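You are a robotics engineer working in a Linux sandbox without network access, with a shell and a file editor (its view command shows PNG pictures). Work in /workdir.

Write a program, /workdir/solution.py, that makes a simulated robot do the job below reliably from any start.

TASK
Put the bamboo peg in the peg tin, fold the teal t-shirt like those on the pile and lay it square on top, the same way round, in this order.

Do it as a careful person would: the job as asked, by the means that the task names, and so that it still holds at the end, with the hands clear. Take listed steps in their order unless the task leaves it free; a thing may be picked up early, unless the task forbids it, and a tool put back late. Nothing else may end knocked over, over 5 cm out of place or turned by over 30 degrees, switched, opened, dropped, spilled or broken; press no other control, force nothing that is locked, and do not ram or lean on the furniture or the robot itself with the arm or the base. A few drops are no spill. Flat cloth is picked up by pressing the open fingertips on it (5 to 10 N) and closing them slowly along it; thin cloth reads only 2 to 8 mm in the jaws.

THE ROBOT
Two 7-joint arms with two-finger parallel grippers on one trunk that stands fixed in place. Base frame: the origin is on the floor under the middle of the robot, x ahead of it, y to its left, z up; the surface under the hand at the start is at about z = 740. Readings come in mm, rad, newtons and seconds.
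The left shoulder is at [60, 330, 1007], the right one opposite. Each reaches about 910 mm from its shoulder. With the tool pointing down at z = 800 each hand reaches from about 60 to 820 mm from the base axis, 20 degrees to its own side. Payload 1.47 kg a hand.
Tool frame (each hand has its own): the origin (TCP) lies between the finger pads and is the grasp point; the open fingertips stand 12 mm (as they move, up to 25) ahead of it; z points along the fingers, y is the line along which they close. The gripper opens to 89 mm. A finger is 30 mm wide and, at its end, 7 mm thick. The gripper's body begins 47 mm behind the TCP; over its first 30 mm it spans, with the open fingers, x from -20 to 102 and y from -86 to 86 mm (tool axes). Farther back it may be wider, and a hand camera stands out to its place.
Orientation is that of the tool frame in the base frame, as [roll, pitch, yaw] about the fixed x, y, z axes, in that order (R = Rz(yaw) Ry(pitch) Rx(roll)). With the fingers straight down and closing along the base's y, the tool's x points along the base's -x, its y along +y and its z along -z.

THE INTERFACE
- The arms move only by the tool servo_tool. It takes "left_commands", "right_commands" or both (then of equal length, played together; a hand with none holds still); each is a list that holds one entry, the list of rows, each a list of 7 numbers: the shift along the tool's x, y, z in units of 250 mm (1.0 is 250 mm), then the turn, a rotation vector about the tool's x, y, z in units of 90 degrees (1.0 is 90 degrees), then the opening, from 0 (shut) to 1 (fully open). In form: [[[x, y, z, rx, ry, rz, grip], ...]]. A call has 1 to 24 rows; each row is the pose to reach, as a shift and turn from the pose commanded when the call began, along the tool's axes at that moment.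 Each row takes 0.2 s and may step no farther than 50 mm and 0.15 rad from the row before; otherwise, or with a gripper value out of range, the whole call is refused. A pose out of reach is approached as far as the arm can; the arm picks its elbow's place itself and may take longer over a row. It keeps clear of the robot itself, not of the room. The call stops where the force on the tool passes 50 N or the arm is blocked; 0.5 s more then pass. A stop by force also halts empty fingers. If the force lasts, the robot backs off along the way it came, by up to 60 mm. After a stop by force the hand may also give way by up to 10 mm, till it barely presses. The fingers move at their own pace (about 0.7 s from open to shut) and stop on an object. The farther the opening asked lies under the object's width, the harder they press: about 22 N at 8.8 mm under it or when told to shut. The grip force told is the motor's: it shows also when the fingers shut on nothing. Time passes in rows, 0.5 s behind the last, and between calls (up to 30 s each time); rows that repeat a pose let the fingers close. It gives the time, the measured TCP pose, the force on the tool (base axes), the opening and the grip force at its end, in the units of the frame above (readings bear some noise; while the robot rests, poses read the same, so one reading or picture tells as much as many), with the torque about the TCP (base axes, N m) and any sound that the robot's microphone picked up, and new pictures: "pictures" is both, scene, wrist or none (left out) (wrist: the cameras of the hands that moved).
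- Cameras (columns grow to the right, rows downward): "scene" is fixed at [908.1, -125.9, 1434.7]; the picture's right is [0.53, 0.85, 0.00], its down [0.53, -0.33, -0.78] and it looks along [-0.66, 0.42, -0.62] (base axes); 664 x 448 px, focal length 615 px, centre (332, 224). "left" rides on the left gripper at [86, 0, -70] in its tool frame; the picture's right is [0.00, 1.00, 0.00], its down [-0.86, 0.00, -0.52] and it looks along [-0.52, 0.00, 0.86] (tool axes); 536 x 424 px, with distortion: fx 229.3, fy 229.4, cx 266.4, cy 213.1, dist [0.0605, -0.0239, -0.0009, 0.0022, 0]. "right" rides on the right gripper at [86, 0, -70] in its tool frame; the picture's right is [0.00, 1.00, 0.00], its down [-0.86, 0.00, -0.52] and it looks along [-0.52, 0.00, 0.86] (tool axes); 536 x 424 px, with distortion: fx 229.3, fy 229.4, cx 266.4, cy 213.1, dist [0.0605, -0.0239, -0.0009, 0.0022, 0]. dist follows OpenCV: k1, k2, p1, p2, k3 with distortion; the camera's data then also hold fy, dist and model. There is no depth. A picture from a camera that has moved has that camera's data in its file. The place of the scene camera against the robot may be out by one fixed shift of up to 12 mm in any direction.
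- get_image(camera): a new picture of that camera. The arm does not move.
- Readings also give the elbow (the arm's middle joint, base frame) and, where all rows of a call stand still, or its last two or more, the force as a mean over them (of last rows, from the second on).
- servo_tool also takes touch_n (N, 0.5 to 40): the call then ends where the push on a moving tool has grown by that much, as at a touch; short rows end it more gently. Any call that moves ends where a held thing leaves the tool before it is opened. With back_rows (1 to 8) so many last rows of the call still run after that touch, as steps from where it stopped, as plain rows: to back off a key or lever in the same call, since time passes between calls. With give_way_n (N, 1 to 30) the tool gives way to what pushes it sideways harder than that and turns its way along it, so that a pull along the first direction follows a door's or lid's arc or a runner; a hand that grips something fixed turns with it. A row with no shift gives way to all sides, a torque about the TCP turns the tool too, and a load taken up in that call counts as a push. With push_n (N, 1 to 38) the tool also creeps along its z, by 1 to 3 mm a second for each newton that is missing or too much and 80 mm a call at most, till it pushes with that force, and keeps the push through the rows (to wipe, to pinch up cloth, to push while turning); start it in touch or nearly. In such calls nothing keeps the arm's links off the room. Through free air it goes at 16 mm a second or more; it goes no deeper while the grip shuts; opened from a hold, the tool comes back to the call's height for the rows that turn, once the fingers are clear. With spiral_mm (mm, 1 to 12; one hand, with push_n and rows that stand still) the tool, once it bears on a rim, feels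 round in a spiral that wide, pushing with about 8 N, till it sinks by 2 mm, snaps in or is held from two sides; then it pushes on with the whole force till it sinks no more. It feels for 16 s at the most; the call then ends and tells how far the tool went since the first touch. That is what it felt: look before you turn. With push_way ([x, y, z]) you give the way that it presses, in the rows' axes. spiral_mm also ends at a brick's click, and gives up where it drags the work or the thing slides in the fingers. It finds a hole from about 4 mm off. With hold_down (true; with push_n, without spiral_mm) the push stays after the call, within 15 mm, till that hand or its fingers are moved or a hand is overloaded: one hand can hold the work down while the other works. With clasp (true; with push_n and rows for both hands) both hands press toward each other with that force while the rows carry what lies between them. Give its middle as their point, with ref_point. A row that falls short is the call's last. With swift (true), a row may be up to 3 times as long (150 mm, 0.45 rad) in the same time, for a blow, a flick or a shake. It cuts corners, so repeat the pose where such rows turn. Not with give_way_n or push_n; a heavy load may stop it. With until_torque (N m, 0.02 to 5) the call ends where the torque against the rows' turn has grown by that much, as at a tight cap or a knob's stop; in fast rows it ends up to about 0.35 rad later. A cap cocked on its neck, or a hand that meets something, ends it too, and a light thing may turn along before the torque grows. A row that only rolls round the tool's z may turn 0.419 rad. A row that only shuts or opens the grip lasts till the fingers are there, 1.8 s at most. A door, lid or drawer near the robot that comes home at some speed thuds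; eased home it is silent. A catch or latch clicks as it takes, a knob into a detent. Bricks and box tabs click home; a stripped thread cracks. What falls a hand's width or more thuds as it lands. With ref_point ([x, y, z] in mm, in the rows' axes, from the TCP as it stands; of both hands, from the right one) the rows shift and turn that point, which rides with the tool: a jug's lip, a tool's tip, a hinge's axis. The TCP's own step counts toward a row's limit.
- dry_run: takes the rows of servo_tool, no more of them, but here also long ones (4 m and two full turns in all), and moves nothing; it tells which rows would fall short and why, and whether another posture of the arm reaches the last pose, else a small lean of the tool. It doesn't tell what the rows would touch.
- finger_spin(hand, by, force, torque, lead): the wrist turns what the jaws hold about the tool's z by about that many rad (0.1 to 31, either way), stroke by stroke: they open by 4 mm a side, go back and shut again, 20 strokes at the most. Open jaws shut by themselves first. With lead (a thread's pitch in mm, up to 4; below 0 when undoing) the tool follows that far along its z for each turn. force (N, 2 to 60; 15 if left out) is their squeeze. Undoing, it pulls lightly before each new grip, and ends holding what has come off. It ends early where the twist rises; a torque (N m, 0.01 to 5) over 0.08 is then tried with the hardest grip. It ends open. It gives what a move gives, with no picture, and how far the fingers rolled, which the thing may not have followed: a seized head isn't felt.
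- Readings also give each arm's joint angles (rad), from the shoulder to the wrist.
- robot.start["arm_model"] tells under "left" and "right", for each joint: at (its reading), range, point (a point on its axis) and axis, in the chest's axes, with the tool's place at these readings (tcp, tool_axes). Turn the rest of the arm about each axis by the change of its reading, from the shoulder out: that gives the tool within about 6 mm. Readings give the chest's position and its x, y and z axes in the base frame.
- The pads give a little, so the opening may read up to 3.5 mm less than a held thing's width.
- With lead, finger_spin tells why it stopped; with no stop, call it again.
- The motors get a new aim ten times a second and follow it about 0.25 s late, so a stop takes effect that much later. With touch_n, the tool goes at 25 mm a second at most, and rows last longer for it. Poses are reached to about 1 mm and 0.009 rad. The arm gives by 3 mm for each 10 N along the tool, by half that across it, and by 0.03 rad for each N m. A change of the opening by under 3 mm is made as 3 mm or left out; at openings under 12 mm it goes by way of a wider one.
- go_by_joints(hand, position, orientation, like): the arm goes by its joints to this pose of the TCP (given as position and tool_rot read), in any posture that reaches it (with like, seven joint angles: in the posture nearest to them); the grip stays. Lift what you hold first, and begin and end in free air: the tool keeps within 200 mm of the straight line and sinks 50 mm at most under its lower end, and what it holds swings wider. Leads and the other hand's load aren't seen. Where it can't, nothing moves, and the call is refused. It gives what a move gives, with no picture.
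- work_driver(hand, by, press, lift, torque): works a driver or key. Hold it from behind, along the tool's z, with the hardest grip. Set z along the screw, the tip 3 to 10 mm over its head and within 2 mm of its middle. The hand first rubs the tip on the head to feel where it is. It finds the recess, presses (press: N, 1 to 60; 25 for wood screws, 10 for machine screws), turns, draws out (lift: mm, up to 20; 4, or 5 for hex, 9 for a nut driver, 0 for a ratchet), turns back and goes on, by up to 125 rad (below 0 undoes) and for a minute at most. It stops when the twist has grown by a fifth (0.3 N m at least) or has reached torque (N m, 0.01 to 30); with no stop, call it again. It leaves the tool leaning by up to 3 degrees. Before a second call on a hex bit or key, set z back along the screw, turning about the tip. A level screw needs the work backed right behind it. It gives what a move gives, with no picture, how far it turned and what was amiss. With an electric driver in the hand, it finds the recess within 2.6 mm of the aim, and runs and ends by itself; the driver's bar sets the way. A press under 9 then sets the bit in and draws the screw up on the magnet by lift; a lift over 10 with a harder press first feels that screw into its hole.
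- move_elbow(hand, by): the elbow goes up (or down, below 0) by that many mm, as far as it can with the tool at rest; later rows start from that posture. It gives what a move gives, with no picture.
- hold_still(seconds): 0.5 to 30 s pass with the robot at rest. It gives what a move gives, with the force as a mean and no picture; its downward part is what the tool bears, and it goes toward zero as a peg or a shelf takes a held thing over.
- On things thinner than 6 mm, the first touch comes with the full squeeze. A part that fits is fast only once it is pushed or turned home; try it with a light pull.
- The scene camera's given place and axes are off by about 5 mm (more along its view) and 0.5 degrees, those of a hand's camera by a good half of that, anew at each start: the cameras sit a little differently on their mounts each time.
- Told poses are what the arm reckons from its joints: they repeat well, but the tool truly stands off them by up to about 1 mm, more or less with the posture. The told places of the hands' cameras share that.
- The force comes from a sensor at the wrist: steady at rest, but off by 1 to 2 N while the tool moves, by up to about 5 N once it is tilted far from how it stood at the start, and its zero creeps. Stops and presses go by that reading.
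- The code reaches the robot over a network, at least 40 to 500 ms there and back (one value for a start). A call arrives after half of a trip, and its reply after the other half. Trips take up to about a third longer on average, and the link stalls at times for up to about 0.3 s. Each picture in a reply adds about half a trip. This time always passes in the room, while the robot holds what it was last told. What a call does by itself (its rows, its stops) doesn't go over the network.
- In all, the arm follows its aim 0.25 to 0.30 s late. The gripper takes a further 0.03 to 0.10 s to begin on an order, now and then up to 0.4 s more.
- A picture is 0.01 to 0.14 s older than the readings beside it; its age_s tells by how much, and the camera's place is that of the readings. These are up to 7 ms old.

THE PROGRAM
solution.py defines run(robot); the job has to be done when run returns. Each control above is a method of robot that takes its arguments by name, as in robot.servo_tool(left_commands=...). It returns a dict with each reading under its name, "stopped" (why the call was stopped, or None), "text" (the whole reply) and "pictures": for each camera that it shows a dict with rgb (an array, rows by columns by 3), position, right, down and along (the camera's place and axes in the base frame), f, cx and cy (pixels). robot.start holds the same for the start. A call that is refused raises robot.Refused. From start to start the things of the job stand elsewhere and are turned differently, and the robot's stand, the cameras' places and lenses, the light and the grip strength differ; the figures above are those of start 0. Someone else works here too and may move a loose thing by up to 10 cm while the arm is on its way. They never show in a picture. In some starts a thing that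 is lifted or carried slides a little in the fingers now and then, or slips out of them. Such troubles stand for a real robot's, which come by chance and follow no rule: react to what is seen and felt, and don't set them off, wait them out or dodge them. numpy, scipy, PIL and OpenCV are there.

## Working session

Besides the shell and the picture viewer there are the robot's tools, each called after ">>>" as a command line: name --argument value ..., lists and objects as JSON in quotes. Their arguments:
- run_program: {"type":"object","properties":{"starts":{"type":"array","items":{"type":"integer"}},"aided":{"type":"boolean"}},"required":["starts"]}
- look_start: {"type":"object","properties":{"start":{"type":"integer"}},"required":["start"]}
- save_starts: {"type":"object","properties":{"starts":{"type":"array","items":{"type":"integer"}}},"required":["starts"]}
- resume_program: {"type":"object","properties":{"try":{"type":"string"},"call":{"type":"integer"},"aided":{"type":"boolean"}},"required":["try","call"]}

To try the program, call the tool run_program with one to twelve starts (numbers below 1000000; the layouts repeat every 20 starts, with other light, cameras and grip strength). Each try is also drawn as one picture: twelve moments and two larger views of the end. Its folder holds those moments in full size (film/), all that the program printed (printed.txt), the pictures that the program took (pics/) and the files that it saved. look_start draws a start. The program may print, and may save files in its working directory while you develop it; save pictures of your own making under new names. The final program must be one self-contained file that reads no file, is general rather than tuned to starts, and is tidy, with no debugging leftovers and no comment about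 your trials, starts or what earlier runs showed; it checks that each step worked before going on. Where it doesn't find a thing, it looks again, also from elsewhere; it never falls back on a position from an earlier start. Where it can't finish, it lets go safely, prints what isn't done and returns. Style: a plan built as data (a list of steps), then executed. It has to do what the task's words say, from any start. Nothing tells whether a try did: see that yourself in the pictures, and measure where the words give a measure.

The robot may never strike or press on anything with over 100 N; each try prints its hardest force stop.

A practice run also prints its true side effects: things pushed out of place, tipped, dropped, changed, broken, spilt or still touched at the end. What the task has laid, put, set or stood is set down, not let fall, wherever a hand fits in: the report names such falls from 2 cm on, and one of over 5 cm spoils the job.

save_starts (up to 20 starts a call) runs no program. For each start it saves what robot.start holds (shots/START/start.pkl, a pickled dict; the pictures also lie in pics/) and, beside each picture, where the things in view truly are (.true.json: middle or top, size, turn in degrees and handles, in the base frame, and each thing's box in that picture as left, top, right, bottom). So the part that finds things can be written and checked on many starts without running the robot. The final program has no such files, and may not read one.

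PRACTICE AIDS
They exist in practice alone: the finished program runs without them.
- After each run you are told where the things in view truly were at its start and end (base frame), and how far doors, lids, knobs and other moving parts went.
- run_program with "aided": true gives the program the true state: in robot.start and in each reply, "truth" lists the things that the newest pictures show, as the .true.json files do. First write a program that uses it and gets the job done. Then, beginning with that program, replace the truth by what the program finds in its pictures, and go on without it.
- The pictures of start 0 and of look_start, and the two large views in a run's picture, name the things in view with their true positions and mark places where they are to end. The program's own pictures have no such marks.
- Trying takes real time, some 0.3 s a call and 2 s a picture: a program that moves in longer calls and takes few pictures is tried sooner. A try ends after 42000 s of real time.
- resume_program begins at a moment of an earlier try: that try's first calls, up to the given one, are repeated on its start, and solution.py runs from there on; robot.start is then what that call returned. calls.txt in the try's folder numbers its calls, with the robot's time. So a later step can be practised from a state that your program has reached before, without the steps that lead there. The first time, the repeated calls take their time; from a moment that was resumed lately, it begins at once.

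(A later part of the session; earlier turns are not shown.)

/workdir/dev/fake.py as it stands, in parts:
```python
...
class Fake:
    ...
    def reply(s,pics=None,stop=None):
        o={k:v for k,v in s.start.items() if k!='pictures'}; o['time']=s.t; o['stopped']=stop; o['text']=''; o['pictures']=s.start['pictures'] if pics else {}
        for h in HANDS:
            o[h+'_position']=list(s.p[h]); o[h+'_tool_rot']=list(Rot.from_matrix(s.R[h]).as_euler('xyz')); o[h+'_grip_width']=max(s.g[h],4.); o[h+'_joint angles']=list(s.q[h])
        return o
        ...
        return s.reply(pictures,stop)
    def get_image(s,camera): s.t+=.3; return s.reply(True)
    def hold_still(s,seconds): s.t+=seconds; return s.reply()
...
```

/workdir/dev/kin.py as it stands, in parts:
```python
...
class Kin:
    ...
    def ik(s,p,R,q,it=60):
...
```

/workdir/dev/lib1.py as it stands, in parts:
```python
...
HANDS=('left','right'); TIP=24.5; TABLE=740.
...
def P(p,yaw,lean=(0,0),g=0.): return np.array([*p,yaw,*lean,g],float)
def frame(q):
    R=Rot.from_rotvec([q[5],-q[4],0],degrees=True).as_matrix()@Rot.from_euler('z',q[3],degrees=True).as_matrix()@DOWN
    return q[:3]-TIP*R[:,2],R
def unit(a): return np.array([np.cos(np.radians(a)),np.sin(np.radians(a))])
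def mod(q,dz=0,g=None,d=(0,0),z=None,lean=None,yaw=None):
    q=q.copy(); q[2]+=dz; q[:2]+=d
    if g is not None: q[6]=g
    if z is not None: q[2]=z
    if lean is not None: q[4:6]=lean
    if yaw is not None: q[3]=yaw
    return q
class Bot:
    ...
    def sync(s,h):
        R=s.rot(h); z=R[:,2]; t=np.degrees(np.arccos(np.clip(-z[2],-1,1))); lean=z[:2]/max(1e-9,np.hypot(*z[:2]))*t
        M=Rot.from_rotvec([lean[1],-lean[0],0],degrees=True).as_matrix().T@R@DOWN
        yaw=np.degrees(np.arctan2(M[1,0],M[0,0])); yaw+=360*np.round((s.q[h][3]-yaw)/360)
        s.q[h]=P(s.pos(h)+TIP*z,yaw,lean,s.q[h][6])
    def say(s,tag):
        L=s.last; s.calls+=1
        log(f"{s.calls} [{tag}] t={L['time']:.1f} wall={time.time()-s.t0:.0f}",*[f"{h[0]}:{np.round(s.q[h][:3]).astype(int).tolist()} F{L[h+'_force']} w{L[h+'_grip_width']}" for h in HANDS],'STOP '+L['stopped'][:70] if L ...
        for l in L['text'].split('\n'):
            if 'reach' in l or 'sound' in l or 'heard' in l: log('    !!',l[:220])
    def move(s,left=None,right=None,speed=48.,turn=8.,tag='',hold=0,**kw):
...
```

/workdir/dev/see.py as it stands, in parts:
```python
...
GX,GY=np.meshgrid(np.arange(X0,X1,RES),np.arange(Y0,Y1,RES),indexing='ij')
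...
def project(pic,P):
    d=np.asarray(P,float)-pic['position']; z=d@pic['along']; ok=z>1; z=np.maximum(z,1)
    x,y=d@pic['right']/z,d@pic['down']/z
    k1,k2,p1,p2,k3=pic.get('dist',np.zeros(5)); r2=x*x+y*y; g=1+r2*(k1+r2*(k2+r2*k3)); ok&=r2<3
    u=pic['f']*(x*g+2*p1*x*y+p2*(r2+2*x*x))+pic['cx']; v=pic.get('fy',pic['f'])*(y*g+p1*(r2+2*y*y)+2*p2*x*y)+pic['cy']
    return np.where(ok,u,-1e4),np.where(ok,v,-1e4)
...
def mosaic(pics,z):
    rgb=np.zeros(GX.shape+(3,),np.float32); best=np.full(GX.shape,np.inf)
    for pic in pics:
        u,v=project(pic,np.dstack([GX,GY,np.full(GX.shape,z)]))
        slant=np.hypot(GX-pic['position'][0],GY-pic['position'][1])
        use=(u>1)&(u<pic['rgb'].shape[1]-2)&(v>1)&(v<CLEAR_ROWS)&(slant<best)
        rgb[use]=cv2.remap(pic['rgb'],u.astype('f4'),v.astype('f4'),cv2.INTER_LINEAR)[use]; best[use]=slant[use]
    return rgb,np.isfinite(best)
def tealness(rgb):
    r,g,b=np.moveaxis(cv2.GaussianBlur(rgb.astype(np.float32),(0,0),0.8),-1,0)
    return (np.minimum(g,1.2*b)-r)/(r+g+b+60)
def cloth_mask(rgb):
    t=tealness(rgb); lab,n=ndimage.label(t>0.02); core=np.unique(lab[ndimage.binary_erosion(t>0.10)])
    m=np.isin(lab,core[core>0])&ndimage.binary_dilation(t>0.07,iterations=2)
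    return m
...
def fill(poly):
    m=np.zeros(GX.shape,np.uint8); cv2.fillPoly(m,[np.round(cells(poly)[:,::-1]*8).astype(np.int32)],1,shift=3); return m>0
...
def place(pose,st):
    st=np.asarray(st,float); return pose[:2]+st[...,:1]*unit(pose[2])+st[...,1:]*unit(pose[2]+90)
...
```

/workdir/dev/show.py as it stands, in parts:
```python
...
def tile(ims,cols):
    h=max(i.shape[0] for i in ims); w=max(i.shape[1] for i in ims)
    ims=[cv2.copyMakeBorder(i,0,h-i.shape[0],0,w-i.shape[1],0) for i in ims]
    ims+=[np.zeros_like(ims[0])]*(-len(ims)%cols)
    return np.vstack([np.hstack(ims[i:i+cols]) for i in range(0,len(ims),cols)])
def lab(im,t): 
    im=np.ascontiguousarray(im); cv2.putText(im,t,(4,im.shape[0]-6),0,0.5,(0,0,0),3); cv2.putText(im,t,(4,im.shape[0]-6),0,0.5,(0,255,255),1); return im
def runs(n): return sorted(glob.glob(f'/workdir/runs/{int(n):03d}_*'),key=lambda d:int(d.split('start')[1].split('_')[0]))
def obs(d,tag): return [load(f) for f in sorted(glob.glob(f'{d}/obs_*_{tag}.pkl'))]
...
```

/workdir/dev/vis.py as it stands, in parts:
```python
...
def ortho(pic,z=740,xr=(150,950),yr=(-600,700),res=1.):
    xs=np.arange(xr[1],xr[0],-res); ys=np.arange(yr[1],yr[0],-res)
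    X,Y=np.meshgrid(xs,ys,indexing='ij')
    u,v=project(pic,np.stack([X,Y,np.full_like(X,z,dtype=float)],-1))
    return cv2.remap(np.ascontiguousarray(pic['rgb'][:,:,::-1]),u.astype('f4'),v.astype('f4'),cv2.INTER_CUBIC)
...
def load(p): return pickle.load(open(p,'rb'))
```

```bash
cd /workdir; cat > /tmp/b.py <<'E'
import sys,json,glob,pickle; sys.path.insert(0,'dev')
from show import *
ims=[]
for n in range(20):
    S=pickle.load(open(f'shots/{n}/start.pkl','rb'))
    T={}
    for c in('scene','left','right'):
        for t in json.load(open(f'shots/{n}/pics/000_{c}.true.json'))['things']:
            if 'centre' in t and 'size' in t: T[t['name']]=t
    x,y,_=T['bamboo peg']['centre']
    ims.append(lab(ortho(S['pictures']['left'],z=750,xr=(x-130,x+190),yr=(y-160,y+160)),str(n)))
cv2.imwrite('v/a.jpg',tile(ims,5))
E
python3 /tmp/b.py
```

```text
(no output)
```

View /workdir/v/a.jpg

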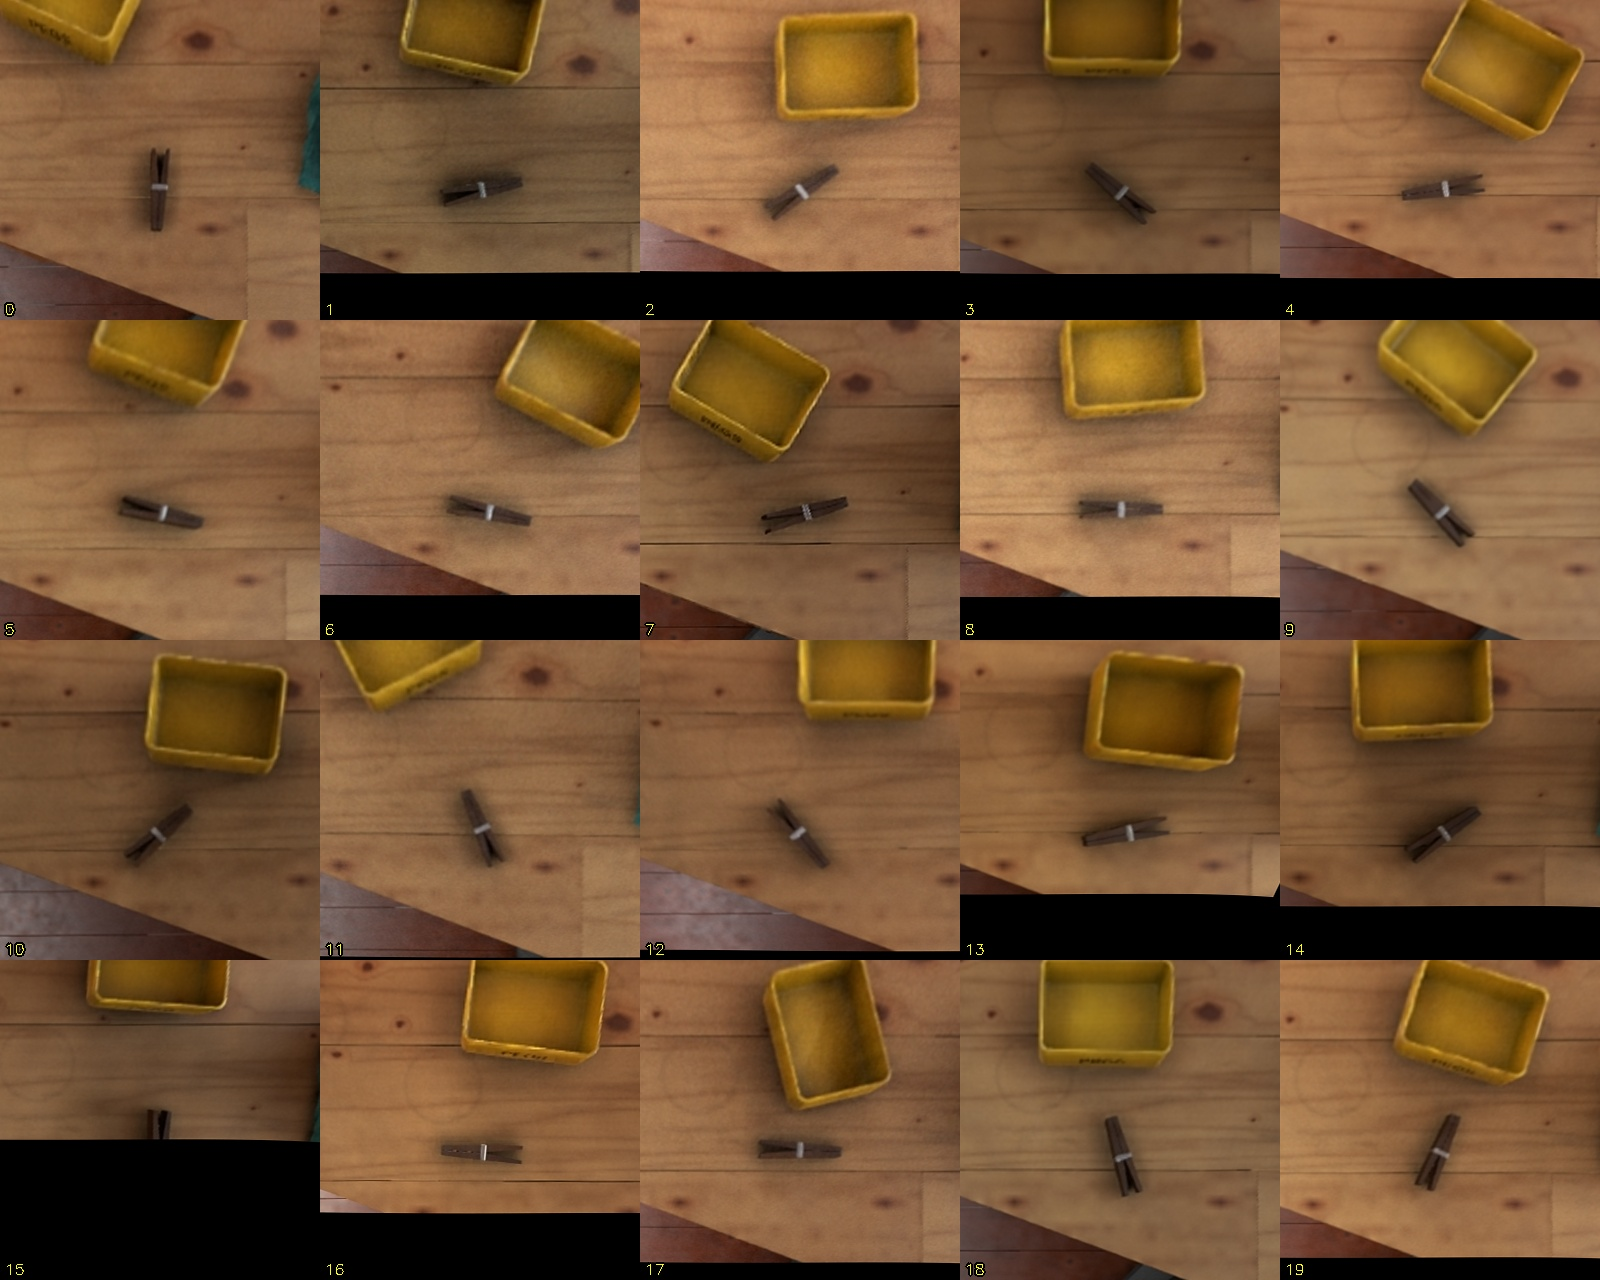

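```bash
cd /workdir; cat > dev/things.py <<'E'
PEG,TIN,PILE=(80,17,16),(124,89,40),(226,184,42)
BOARD=(260,210,9)
def rect(pose,size,grow=0.): return place(pose,np.array([(1,1),(1,-1),(-1,-1),(-1,1)])*(np.array(size[:2])/2+grow))
def blobs(mask,least):
    lab,n=ndimage.label(mask)
    return [lab==i for i in range(1,n+1) if np.count_nonzero(lab==i)*RES**2>least]
def box_of(mask):
    mid,size,a=cv2.minAreaRect(np.c_[GX[mask],GY[mask]].astype(np.float32))
    return np.array([*mid,a+90*(size[1]>size[0])]),np.sort(size)[::-1]+RES
def fit_box(pic,mask,pose,size,base=TABLE):
    """Pose of an upright box whose outline best covers the mask's blob, and the share that it misses."""
    def outline(x):
        u,v=project(pic,[(*p,z) for p in rect(x,size) for z in (base,base+size[2])])
        return cv2.fillConvexPoly(np.zeros(mask.shape,np.uint8),cv2.convexHull(np.round(np.c_[u,v]*8).astype(np.int32)),1,shift=3)[:CLEAR_ROWS]>0
    lab=ndimage.label(mask[:CLEAR_ROWS])[0]; ids=lab[outline(pose)&(lab>0)]
    if not len(ids): return pose,1.
    seen=ndimage.binary_fill_holes(lab==np.bincount(ids).argmax())
    for step in (10,3):
        o=optimize.minimize(lambda x:np.count_nonzero(outline(x)^seen)/seen.sum(),pose,method='Nelder-Mead',options=dict(initial_simplex=np.vstack([pose,pose+np.eye(3)*step]),xatol=.3,fatol=1e-3))
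        pose=o.x
    return pose,o.fun
def yellow_mask(rgb):
    r,g,b=np.moveaxis(cv2.GaussianBlur(rgb.astype(np.float32),(0,0),1.0),-1,0); blue=(b+4)/(g+4); wood=(r>1.1*g)&(g>30)
    m=(blue<0.68*np.median(blue[wood]))&(g>0.58*r)&(r>0.9*g)&(g>20)
    return ndimage.binary_opening(m,iterations=2)
def nearest(pics,xy): return min(pics,key=lambda p:np.linalg.norm((p['position']+300*p['along'])[:2]-xy))
def find_tin(pics):
    found=[]
    for m in blobs(yellow_mask(mosaic(pics,TABLE+25)[0]),3000):
        pose=box_of(m)[0]; pic=nearest(pics,pose[:2])
        found+=[fit_box(pic,yellow_mask(pic['rgb']),pose+[0,0,a],TIN) for a in (0,90)]
    pose,miss=min(found,key=lambda f:f[1],default=(None,1))
    log('      tin',pose,round(miss,3))
    return pose if miss<0.22 else None
def find_peg(pics,z=TABLE+12):
    rgb,seen=mosaic(pics,z); light=np.log(rgb[...,0]+12); light[~seen|(tealness(rgb)>0.04)]=0
    hidden=(light==0).astype(np.float32); best=(0,None); x,y=np.mgrid[-28:29,-28:29]*RES
    for a in range(0,180,6):
        s,t=x*unit(a)[0]+y*unit(a)[1],y*unit(a)[0]-x*unit(a)[1]
        def mean(im,s0,t0,ds,dt):
            k=((abs(s-s0)<ds)&(abs(t-t0)<dt)).astype(np.float32); return cv2.filter2D(im,-1,k/k.sum())
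        dark=np.max([mean(light,s0,0,7,6) for s0 in (-30,-15,15,30)],axis=0)
        round_=np.min([mean(light,s0,t0,18,3) for s0 in (-20,20) for t0 in (-18,18)]+[mean(light,s0,0,3,7) for s0 in (-49,49)],axis=0)
        score=np.where(mean(hidden,0,0,40,8)>0.01,0,round_-dark); k=np.unravel_index(score.argmax(),score.shape)
        if score[k]>best[0]: best=(score[k],np.array([GX[k],GY[k],a]),(round_[k]+dark[k])/2)
    log('      peg',best)
    if best[0]<0.15: return None
    m=fill(rect(best[1],PEG,7))&(light<best[2]); p=np.c_[GX[m],GY[m]]
    axis=np.linalg.eigh(np.cov(p.T))[1][:,1]; s=(p-p.mean(0))@axis
    return np.array([*(p.mean(0)+axis*(s.min()+s.max())/2),np.degrees(np.arctan2(axis[1],axis[0]))])
def pale_mask(rgb,teal):
    r,g,b=np.moveaxis(rgb.astype(np.float32),-1,0)
    return (b>0.72*r)&(r>1.6*np.median(r[teal]))&~teal
def whole_cloth(rgb):
    teal=cloth_mask(rgb)
    if not teal.any(): return teal
    return ndimage.binary_opening(ndimage.binary_fill_holes(teal|(pale_mask(rgb,teal)&ndimage.binary_closing(teal,iterations=10))))
def find_pile(pics):
    """Pose of the pile; its angle points from the print to the collar."""
    rgb=mosaic(pics,TABLE+48)[0]; teal=cloth_mask(rgb); found=[]
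    for m in blobs(whole_cloth(rgb),25000):
        pose=box_of(m)[0]; pic=nearest(pics,pose[:2]); white=pale_mask(rgb,teal)&ndimage.binary_erosion(m,iterations=3)
        if white.sum()*RES**2<1000: continue
        away=pose[:2]-[GX[white].mean(),GY[white].mean()]; pose[2]=max(pose[2]+np.arange(4)*90,key=lambda a:unit(a)@away)
        found.append(fit_box(pic,whole_cloth(pic['rgb']),pose,PILE,TABLE+9))
    pose,miss=min(found,key=lambda f:f[1],default=(None,1))
    log('      pile',pose,round(miss,3))
    if miss>0.15: return None
    return np.array([*pose[:2],wrap(pose[2])])
def wrap(a,mid=0.,period=360.): return mid+(a-mid+period/2)%period-period/2
E
cat > dev/e4.py <<'E'
SHOULDER={'left':np.array([60.,330.]),'right':np.array([60.,-330.])}
def heading(h,xy): d=np.asarray(xy[:2])-SHOULDER[h]; return np.degrees(np.arctan2(d[1],d[0]))
def by_joints(b,h,q):
    p,R=frame(q); psi=heading(h,q); k=1 if h=='left' else -1
    like=[-k*np.radians(psi),0.1,0,1.8,0,1.3,k*np.radians(q[3]+180-psi)]
    b.last=b.r.go_by_joints(hand=h,position=list(map(float,p)),orientation=list(map(float,Rot.from_matrix(R).as_euler('xyz'))),like=list(map(float,like)))
    b.q[h]=mod(q,g=b.q[h][6]); b.sync(h); b.say('joints'); log('      q',b.last[h+'_joint angles'])
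def pics(b): return [p for c,p in b.last['pictures'].items() if c!='scene']
def truth(b,*names):
    for n in names:
        t=b.things.get(n)
        if t: log('      TRUE',n,t['centre'],t['yaw'])
def peg_step(b,peg,tin):
    for attempt in range(4):
        for i in range(4):
            yaw=wrap(peg[2],heading('left',peg)-180,180)
            b.move(left=P((*peg[:2],870),yaw,g=.6),tag='overpeg',pictures='wrist'); new=find_peg(pics(b)); truth(b,'bamboo peg')
            if new is None: return False
            near=np.linalg.norm(new[:2]-peg[:2])<15; peg=new
            if near: break
        yaw=wrap(peg[2],yaw,180); q=P((*peg[:2],743),yaw,g=.6)
        b.move(left=[mod(q,z=790),q],tag='down'); b.move(left=mod(q,g=0),hold=1,tag='shut')
        b.move(left=mod(q,g=0,z=793),tag='up')
        if b.last['left_grip_width']>8: break
    yaw=wrap(tin[2],heading('left',tin)-180,180)
    b.move(left=P((*tin[:2],793),yaw),tag='overtin',pictures='wrist'); pic=pics(b)[0]
    log('      check',fit_box(pic,yellow_mask(pic['rgb']),tin,TIN)); truth(b,'peg tin')
    b.move(left=P((*tin[:2],757),yaw),tag='low'); b.move(left=P((*tin[:2],744),yaw),touch_n=4,speed=4,tag='touch')
    q=b.q['left']; b.move(left=[mod(q,g=.34),mod(q,g=.34),mod(q,g=.34,z=800),mod(q,g=1,z=900)],tag='intin',pictures='wrist')
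    find_peg(pics(b),TABLE+16); truth(b,'bamboo peg')
def run(robot):
    np.set_printoptions(precision=1,suppress=True); b=Bot(robot)
    by_joints(b,'left',P((470,330,1170),-180)); by_joints(b,'right',P((470,-230,1170),-180))
    b.move(left=mod(b.q['left'],g=1),right=mod(b.q['right'],g=1),tag='survey',pictures='wrist'); V=pics(b)
    peg,tin,pile=find_peg(V),find_tin(V),find_pile(V); truth(b,'bamboo peg','peg tin','pile')
    if peg is not None and tin is not None: peg_step(b,peg,tin)
    if pile is not None:
        b.move(right=P((*(pile[:2]-unit(pile[2])*30),990),-180+pile[2],g=1),tag='pile',pictures='wrist'); find_pile(pics(b)); truth(b,'pile','pile0','shirt board')
E
cat > /tmp/c.py <<'E'
import sys,json,glob,pickle; sys.path.insert(0,'dev')
for f in ('lib1','see','things'): exec(open(f'dev/{f}.py').read())
from show import tile,lab,runs,obs
np.set_printoptions(precision=1,suppress=True)
log=lambda *a:print(*a,end=' ')
for d in runs(5):
    o=obs(d,'survey')[0]; V=[o['pictures'][c] for c in HANDS]; t=time.time()
    p=find_peg(V); find_tin(V); find_pile(V); print('\n   ',p,[(t['name'][:8],t['centre'],t['yaw']) for t in o['truth'] if 'yaw' in t and 'centre' in t],round(time.time()-t,1))
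E
python3 /tmp/c.py
```

```text
      peg (np.float32(0.4442892), array([ 176., -406.,   78.]), np.float32(4.329696))       tin [465.3 405.3 182.5] 0.353       pile [ 390.7 -335.6   28.9] 0.149 
    [ 176.7 -404.1   89.3] [('bamboo p', [328.0, 426.0, 748.0], -56.0), ('folded t', [385.0, -335.0, 780.0], -66.0), ('peg tin', [445.0, 389.0, 760.0], -88.0)] 3.5
      peg (np.float32(0.38968658), array([328., 420., 102.]), np.float32(4.8546343))       tin [441.6 372.1  62.1] 0.063       pile [ 432.3 -202.7   12.6] 0.058 
    [326.2 422.5  99. ] [('bamboo p', [325.0, 427.0, 748.0], 99.0), ('folded t', [426.0, -201.0, 780.0], -77.0), ('folded t', [439.0, -200.0, 759.0], -80.0), ('peg tin', [441.0, 375.0, 760.0], 62.0), ('shirt bo', [433.0, -203.0, 744.0], -78.0)] 3.3
      peg (np.float32(0.43946314), array([354., 398.,  72.]), np.float32(4.635415))       tin [522.7 399.8  69.1] 0.063       pile [ 449.2 -377.1   27.3] 0.09 
    [352.  395.3  75.2] [('bamboo p', [354.0, 397.0, 748.0], -103.0), ('folded t', [441.0, -375.0, 780.0], -62.0)] 3.6
      peg (np.float32(0.43346262), array([342., 444.,  42.]), np.float32(4.6504326))       tin [489.4 436.6  50.2] 0.298       pile [ 382.5 -370.5   19.9] 0.169 
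    [ 343.5  445.3 -137. ] [('bamboo p', [344.0, 447.0, 748.0], 44.0), ('folded t', [373.0, -366.0, 780.0], -74.0)] 3.6
      peg (np.float32(0.39638686), array([ 172., -408.,   84.]), np.float32(3.9640503))       tin [489.5 411.7  80.3] 0.146       pile [ 407.1 -339.7  338.7] 0.141 
    [ 169.8 -405.    89.4] [('bamboo p', [350.0, 458.0, 748.0], 87.0), ('folded t', [405.0, -344.0, 780.0], -111.0)] 3.5
      peg (np.float32(0.341177), array([ 178., -402.,   84.]), np.float32(3.9578233))       tin [464.  358.5  73.7] 0.07       pile [ 419.3 -207.8  347.2] 0.086 
    [ 177.5 -401.    89.4] [('bamboo p', [342.0, 386.0, 748.0], -23.0), ('folded t', [412.0, -203.0, 780.0], -104.0), ('folded t', [419.0, -214.0, 759.0], -107.0), ('peg tin', [470.0, 362.0, 760.0], -107.0), ('shirt bo', [417.0, -208.0, 744.0], -106.0)] 3.6
      peg (np.float32(0.33225584), array([336., 426., 120.]), np.float32(4.485712))       tin [449.4 391.6  93. ] 0.314       pile [ 393.3 -337.9   28.3] 0.143 
    [334.7 426.7 123.4] [('bamboo p', [328.0, 426.0, 748.0], -56.0), ('folded t', [385.0, -335.0, 780.0], -66.0), ('peg tin', [445.0, 389.0, 760.0], -88.0)] 3.6
      peg (np.float32(0.3705225), array([330., 426., 102.]), np.float32(4.5587134))       tin [441.7 378.6  63.8] 0.093       pile [ 430.8 -203.3   13.5] 0.084 
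    [329.4 427.6  99.9] [('bamboo p', [325.0, 427.0, 748.0], 99.0), ('folded t', [426.0, -201.0, 780.0], -77.0), ('folded t', [439.0, -200.0, 759.0], -80.0), ('peg tin', [441.0, 375.0, 760.0], 62.0), ('shirt bo', [433.0, -203.0, 744.0], -78.0)] 3.6
      peg (np.float32(0.49024248), array([354., 394.,  72.]), np.float32(4.5201807))       tin [520.8 394.6  69.9] 0.045       pile [ 450.1 -374.7   27.3] 0.111 
    [353.2 394.7  75.8] [('bamboo p', [354.0, 397.0, 748.0], -103.0), ('folded t', [441.0, -375.0, 780.0], -62.0)] 3.6
      peg (np.float32(0.44992018), array([338., 450.,  42.]), np.float32(4.4452515))       tin [484.4 438.2  52.3] 0.06       pile [ 380.2 -362.    19.3] 0.207 
    [ 339.5  449.4 -136.6] [('bamboo p', [344.0, 447.0, 748.0], 44.0), ('folded t', [373.0, -366.0, 780.0], -74.0)] 3.6
      peg (np.float32(0.39935732), array([ 178., -412.,   84.]), np.float32(3.863191))       tin [489.5 412.2  79.9] 0.062       pile [ 413.7 -343.1  338.6] 0.129 
    [ 176.7 -410.    89.2] [('bamboo p', [350.0, 458.0, 748.0], 87.0), ('folded t', [405.0, -344.0, 780.0], -111.0)] 3.5
      peg (np.float32(0.43100357), array([340., 386., 156.]), np.float32(4.561671))       tin [470.9 359.2  72.7] 0.089       pile [ 417.8 -203.9  346.2] 0.083 
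    [341.5 383.9 156.2] [('bamboo p', [342.0, 386.0, 748.0], -23.0), ('folded t', [412.0, -203.0, 780.0], -104.0), ('folded t', [419.0, -214.0, 759.0], -107.0), ('peg tin', [470.0, 362.0, 760.0], -107.0), ('shirt bo', [417.0, -208.0, 744.0], -106.0)] 3.6
```

```bash
cd /workdir; cat > /tmp/d.py <<'E'
import sys,json,glob,pickle; sys.path.insert(0,'dev')
for f in ('lib1','see','things'): exec(open(f'dev/{f}.py').read())
from show import tile,lab,runs,obs
ims=[]
def over(pic,m):
    im=np.ascontiguousarray(pic['rgb'][:,:,::-1]); im=cv2.resize(im,None,fx=2,fy=2,interpolation=cv2.INTER_CUBIC)
    cs=cv2.findContours(cv2.resize(m.astype('u1'),None,fx=2,fy=2,interpolation=0),cv2.RETR_LIST,1)[0]; cv2.drawContours(im,cs,-1,(0,0,255),1); return im
for s in (2,9,22,29,16,4):
    o=obs(f'runs/005_start{s}','survey')[0]; L,R=o['pictures']['left'],o['pictures']['right']
    ims+=[over(L,yellow_mask(L['rgb']))[240:540,450:800],over(R,whole_cloth(R['rgb']))[200:540,250:700]]
cv2.imwrite('v/a.jpg',tile(ims,4))
E
python3 /tmp/d.py
```

```text
(no output)
```

View /workdir/v/a.jpg

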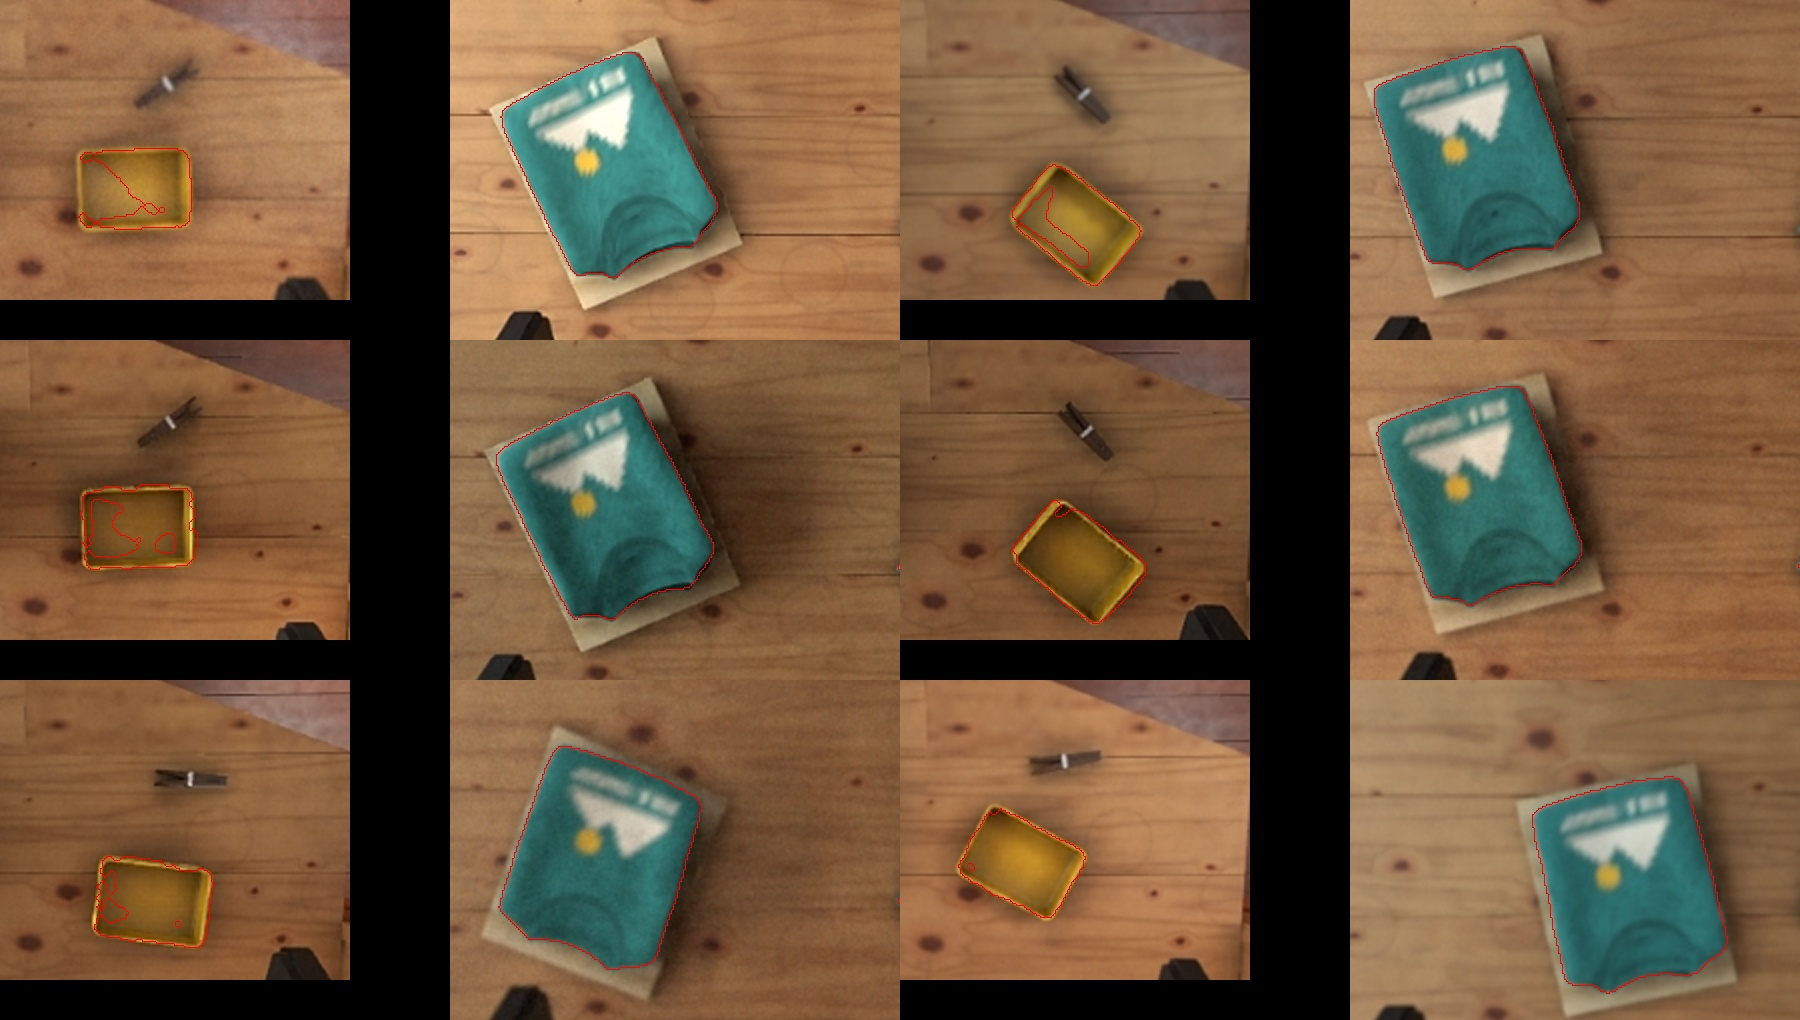

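```bash
cd /workdir; python3 - <<'E'
s=open('dev/things.py').read()
s=s.replace("""    seen=ndimage.binary_fill_holes(lab==np.bincount(ids).argmax())
""","""    hull=cv2.convexHull(cv2.findNonZero((lab==np.bincount(ids).argmax()).astype(np.uint8)))
    seen=cv2.fillConvexPoly(np.zeros(lab.shape,np.uint8),hull,1)>0
""")
s=s.replace("""    r,g,b=np.moveaxis(cv2.GaussianBlur(rgb.astype(np.float32),(0,0),1.0),-1,0); blue=(b+4)/(g+4); wood=(r>1.1*g)&(g>30)
    m=(blue<0.68*np.median(blue[wood]))&(g>0.58*r)&(r>0.9*g)&(g>20)
    return ndimage.binary_opening(m,iterations=2)
""","""    r,g,b=np.moveaxis(cv2.GaussianBlur(rgb.astype(np.float32),(0,0),1.0)+5,-1,0); wood=(r>1.1*g)&(g>35)
    tone=np.log(g/b)-0.8*np.log(r/g)
    return ndimage.binary_opening((tone>np.median(tone[wood])+0.3)&(r>0.95*g)&(g>25))
""")
s=s.replace("light[~seen|(tealness(rgb)>0.04)]=0","light[~seen|(tealness(rgb)>0.04)|(GX<195)]=0").replace("range(0,180,6)","range(0,180,10)").replace("(226,184,42)","(222,182,42)")
open('dev/things.py','w').write(s)
E
python3 /tmp/c.py | cut -c1-230 | grep tin\ \\[
cat dev/lib1.py dev/see.py dev/things.py dev/e4.py > solution.py
python3 - <<'E'
s=open('/workdir/dev/fake.py').read()
if 'go_by_joints' not in s:
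    s=s.replace("    def get_image(","""    def go_by_joints(s,hand,position,orientation,like=None):
        R=Rot.from_euler('xyz',orientation).as_matrix(); q,ok=s.K[hand].ik(np.array(position),R,like if like is not None else s.q[hand],200)
        if not ok: print('!! go_by_joints unreachable',hand,position,file=sys.stderr)
        s.q[hand]=q; s.p[hand]=np.array(position); s.R[hand]=R; s.t+=3; s.n+=1; return s.reply()
    def get_image(""")
    open('/workdir/dev/fake.py','w').write(s)
E
python3 dev/fake.py 4 5; cat /tmp/fake/000_start4/log.txt | cut -c1-150
```

```text
      peg (np.float32(0.3628602), array([332., 422., 120.]), np.float32(4.8044376))       tin [447.8 387.   91.6] 0.054       pile [ 389.6 -336.3   26.6] 0.096 
      peg (np.float32(0.40284586), array([328., 420., 100.]), np.float32(4.859989))       tin [439.9 371.   62.8] 0.044       pile [ 429.7 -203.    12.8] 0.043 
      peg (np.float32(0.39981127), array([354., 396.,  70.]), np.float32(4.6180964))       tin [518.3 393.7  69. ] 0.035       pile [ 446.  -376.4   28. ] 0.075 
      peg (np.float32(0.4176383), array([340., 444.,  40.]), np.float32(4.633313))       tin [487.7 435.6  51.7] 0.041       pile [ 379.9 -368.5   17.3] 0.113 
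      peg (np.float32(0.30678082), array([348., 450.,  90.]), np.float32(4.5825534))       tin [485.8 407.5  82.2] 0.053       pile [ 403.1 -339.8  337.7] 0.106 
      peg (np.float32(0.30581427), array([340., 382., 160.]), np.float32(4.671587))       tin [462.9 360.   74. ] 0.051       pile [ 417.2 -207.   345.1] 0.065 
      peg (np.float32(0.33225584), array([336., 426., 120.]), np.float32(4.485712))       tin [449.9 388.1  90.7] 0.08       pile [ 389.9 -340.    27.4] 0.096 
      peg (np.float32(0.36902237), array([330., 424., 100.]), np.float32(4.5497894))       tin [443.3 378.6  61. ] 0.076       pile [ 427.4 -200.2   12.4] 0.063 
      peg (np.float32(0.45685816), array([354., 394.,  70.]), np.float32(4.531171))       tin [520.  394.3  69.6] 0.046       pile [ 449.4 -375.2   29.8] 0.094 
      peg (np.float32(0.44926357), array([338., 450.,  40.]), np.float32(4.438384))       tin [482.5 437.8 232.7] 0.04       pile [ 376.5 -360.    17.8] 0.146 
      peg (np.float32(0.24887085), array([352., 454.,  90.]), np.float32(4.6078286))       tin [486.8 410.   81.6] 0.056       pile [ 409.8 -344.   338.7] 0.102 
      peg (np.float32(0.41858864), array([338., 386., 160.]), np.float32(4.571978))       tin [466.8 360.   73.8] 0.048       pile [ 414.1 -205.   346.3] 0.065 
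1 [joints] t=3.0 wall=0 l:[470, 330, 1170] F[0.0, 0.0, 0.0] w88.8 r:[463, 5, 1063] F[0.0, 0.0, 0.0] w88.8 
      q [np.float64(0.00016132442694925797), np.float64(-0.1418503601605691), np.float64(0.00018845906584952232), np.float64(1.535106011205683), np.fl
2 [joints] t=6.0 wall=0 l:[470, 330, 1170] F[0.0, 0.0, 0.0] w88.8 r:[470, -230, 1170] F[0.0, 0.0, 0.0] w88.8 
      q [np.float64(0.23916157755585582), np.float64(-0.09986212621641104), np.float64(-6.823070803139872e-05), np.float64(1.4907064558490868), np.flo
3 [survey] t=6.9 wall=0 l:[470, 330, 1170] F[0.0, 0.0, 0.0] w88.8 r:[470, -230, 1170] F[0.0, 0.0, 0.0] w88.8 
      obs 0 own [[324, 110, 741], [396, 118, 741], [452, 16, 741], [348, 191, 741]] neck [487.0, 92.0, 745.0] open 0.21 top 851.0
      peg (np.float32(0.46172476), array([326., 428., 100.]), np.float32(4.70776))
      tin [441.4 373.8  62.2] 0.036
      pile [ 427.  -206.5   17.3] 0.117
      TRUE bamboo peg [325.0, 427.0, 748.0] 99.0
      TRUE peg tin [441.0, 375.0, 760.0] 62.0
      TRUE pile [426.0, -201.0, 780.0] -77.0
4 [overpeg] t=10.2 wall=2 l:[327, 426, 870] F[0.0, 0.0, 0.0] w53.279999999999994 r:[470, -230, 1170] F[0.0, 0.0, 0.0] w88.8 
      obs 1 own [[324, 110, 741], [396, 118, 741], [452, 16, 741], [348, 191, 741]] neck [487.0, 92.0, 745.0] open 0.21 top 851.0
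      peg (np.float32(0.46172476), array([326., 428., 100.]), np.float32(4.70776))
      TRUE bamboo peg [325.0, 427.0, 748.0] 99.0
5 [down] t=11.5 wall=4 l:[327, 426, 743] F[0.0, 0.0, 0.0] w53.279999999999994 r:[470, -230, 1170] F[0.0, 0.0, 0.0] w88.8 
6 [shut] t=12.6 wall=4 l:[327, 426, 743] F[0.0, 0.0, 0.0] w4.0 r:[470, -230, 1170] F[0.0, 0.0, 0.0] w88.8 
7 [up] t=13.7 wall=4 l:[327, 426, 793] F[0.0, 0.0, 0.0] w4.0 r:[470, -230, 1170] F[0.0, 0.0, 0.0] w88.8 
8 [overpeg] t=14.8 wall=4 l:[327, 426, 870] F[0.0, 0.0, 0.0] w53.279999999999994 r:[470, -230, 1170] F[0.0, 0.0, 0.0] w88.8 
      obs 2 own [[324, 110, 741], [396, 118, 741], [452, 16, 741], [348, 191, 741]] neck [487.0, 92.0, 745.0] open 0.21 top 851.0
      peg (np.float32(0.46172476), array([326., 428., 100.]), np.float32(4.70776))
      TRUE bamboo peg [325.0, 427.0, 748.0] 99.0
9 [down] t=16.1 wall=6 l:[327, 426, 743] F[0.0, 0.0, 0.0] w53.279999999999994 r:[470, -230, 1170] F[0.0, 0.0, 0.0] w88.8 
10 [shut] t=17.2 wall=6 l:[327, 426, 743] F[0.0, 0.0, 0.0] w4.0 r:[470, -230, 1170] F[0.0, 0.0, 0.0] w88.8 
11 [up] t=18.3 wall=6 l:[327, 426, 793] F[0.0, 0.0, 0.0] w4.0 r:[470, -230, 1170] F[0.0, 0.0, 0.0] w88.8 
12 [overpeg] t=19.4 wall=6 l:[327, 426, 870] F[0.0, 0.0, 0.0] w53.279999999999994 r:[470, -230, 1170] F[0.0, 0.0, 0.0] w88.8 
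      obs 3 own [[324, 110, 741], [396, 118, 741], [452, 16, 741], [348, 191, 741]] neck [487.0, 92.0, 745.0] open 0.21 top 851.0
      peg (np.float32(0.46172476), array([326., 428., 100.]), np.float32(4.70776))
      TRUE bamboo peg [325.0, 427.0, 748.0] 99.0
13 [down] t=20.7 wall=8 l:[327, 426, 743] F[0.0, 0.0, 0.0] w53.279999999999994 r:[470, -230, 1170] F[0.0, 0.0, 0.0] w88.8 
14 [shut] t=21.8 wall=8 l:[327, 426, 743] F[0.0, 0.0, 0.0] w4.0 r:[470, -230, 1170] F[0.0, 0.0, 0.0] w88.8 
15 [up] t=22.9 wall=8 l:[327, 426, 793] F[0.0, 0.0, 0.0] w4.0 r:[470, -230, 1170] F[0.0, 0.0, 0.0] w88.8 
16 [overpeg] t=24.0 wall=8 l:[327, 426, 870] F[0.0, 0.0, 0.0] w53.279999999999994 r:[470, -230, 1170] F[0.0, 0.0, 0.0] w88.8 
      obs 4 own [[324, 110, 741], [396, 118, 741], [452, 16, 741], [348, 191, 741]] neck [487.0, 92.0, 745.0] open 0.21 top 851.0
      peg (np.float32(0.46172476), array([326., 428., 100.]), np.float32(4.70776))
      TRUE bamboo peg [325.0, 427.0, 748.0] 99.0
17 [down] t=25.3 wall=10 l:[327, 426, 743] F[0.0, 0.0, 0.0] w53.279999999999994 r:[470, -230, 1170] F[0.0, 0.0, 0.0] w88.8 
18 [shut] t=26.4 wall=10 l:[327, 426, 743] F[0.0, 0.0, 0.0] w4.0 r:[470, -230, 1170] F[0.0, 0.0, 0.0] w88.8 
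19 [up] t=27.5 wall=10 l:[327, 426, 793] F[0.0, 0.0, 0.0] w4.0 r:[470, -230, 1170] F[0.0, 0.0, 0.0] w88.8 
20 [overtin] t=29.2 wall=10 l:[441, 374, 793] F[0.0, 0.0, 0.0] w4.0 r:[470, -230, 1170] F[0.0, 0.0, 0.0] w88.8 
      obs 5 own [[324, 110, 741], [396, 118, 741], [452, 16, 741], [348, 191, 741]] neck [487.0, 92.0, 745.0] open 0.21 top 851.0
      check (array([442.5, 379.6,  61.9]), np.float64(0.030828840970350404))
      TRUE peg tin [441.0, 375.0, 760.0] 62.0
21 [low] t=30.1 wall=10 l:[441, 374, 757] F[0.0, 0.0, 0.0] w4.0 r:[470, -230, 1170] F[0.0, 0.0, 0.0] w88.8 
22 [touch] t=31.6 wall=10 l:[441, 374, 744] F[0.0, 0.0, 0.0] w4.0 r:[470, -230, 1170] F[0.0, 0.0, 0.0] w88.8 
23 [intin] t=33.7 wall=10 l:[441, 374, 900] F[0.0, 0.0, 0.0] w88.8 r:[470, -230, 1170] F[0.0, 0.0, 0.0] w88.8 
      obs 6 own [[324, 110, 741], [396, 118, 741], [452, 16, 741], [348, 191, 741]] neck [487.0, 92.0, 745.0] open 0.21 top 851.0
      peg (np.float32(0.4536538), array([326., 430., 100.]), np.float32(4.7221184))
      TRUE bamboo peg [325.0, 427.0, 748.0] 99.0
24 [pile] t=35.4 wall=12 l:[441, 374, 900] F[0.0, 0.0, 0.0] w88.8 r:[398, -215, 990] F[0.0, 0.0, 0.0] w88.8 
      obs 7 own [[324, 110, 741], [396, 118, 741], [452, 16, 741], [348, 191, 741]] neck [487.0, 92.0, 745.0] open 0.21 top 851.0
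      pile [ 427.  -206.5   17.3] 0.117
      TRUE pile [426.0, -201.0, 780.0] -77.0
      TRUE pile0 [439.0, -200.0, 759.0] -80.0
      TRUE shirt board [433.0, -203.0, 744.0] -78.0start 4
   time 35 calls 24
start 5
   time 33 calls 23
```

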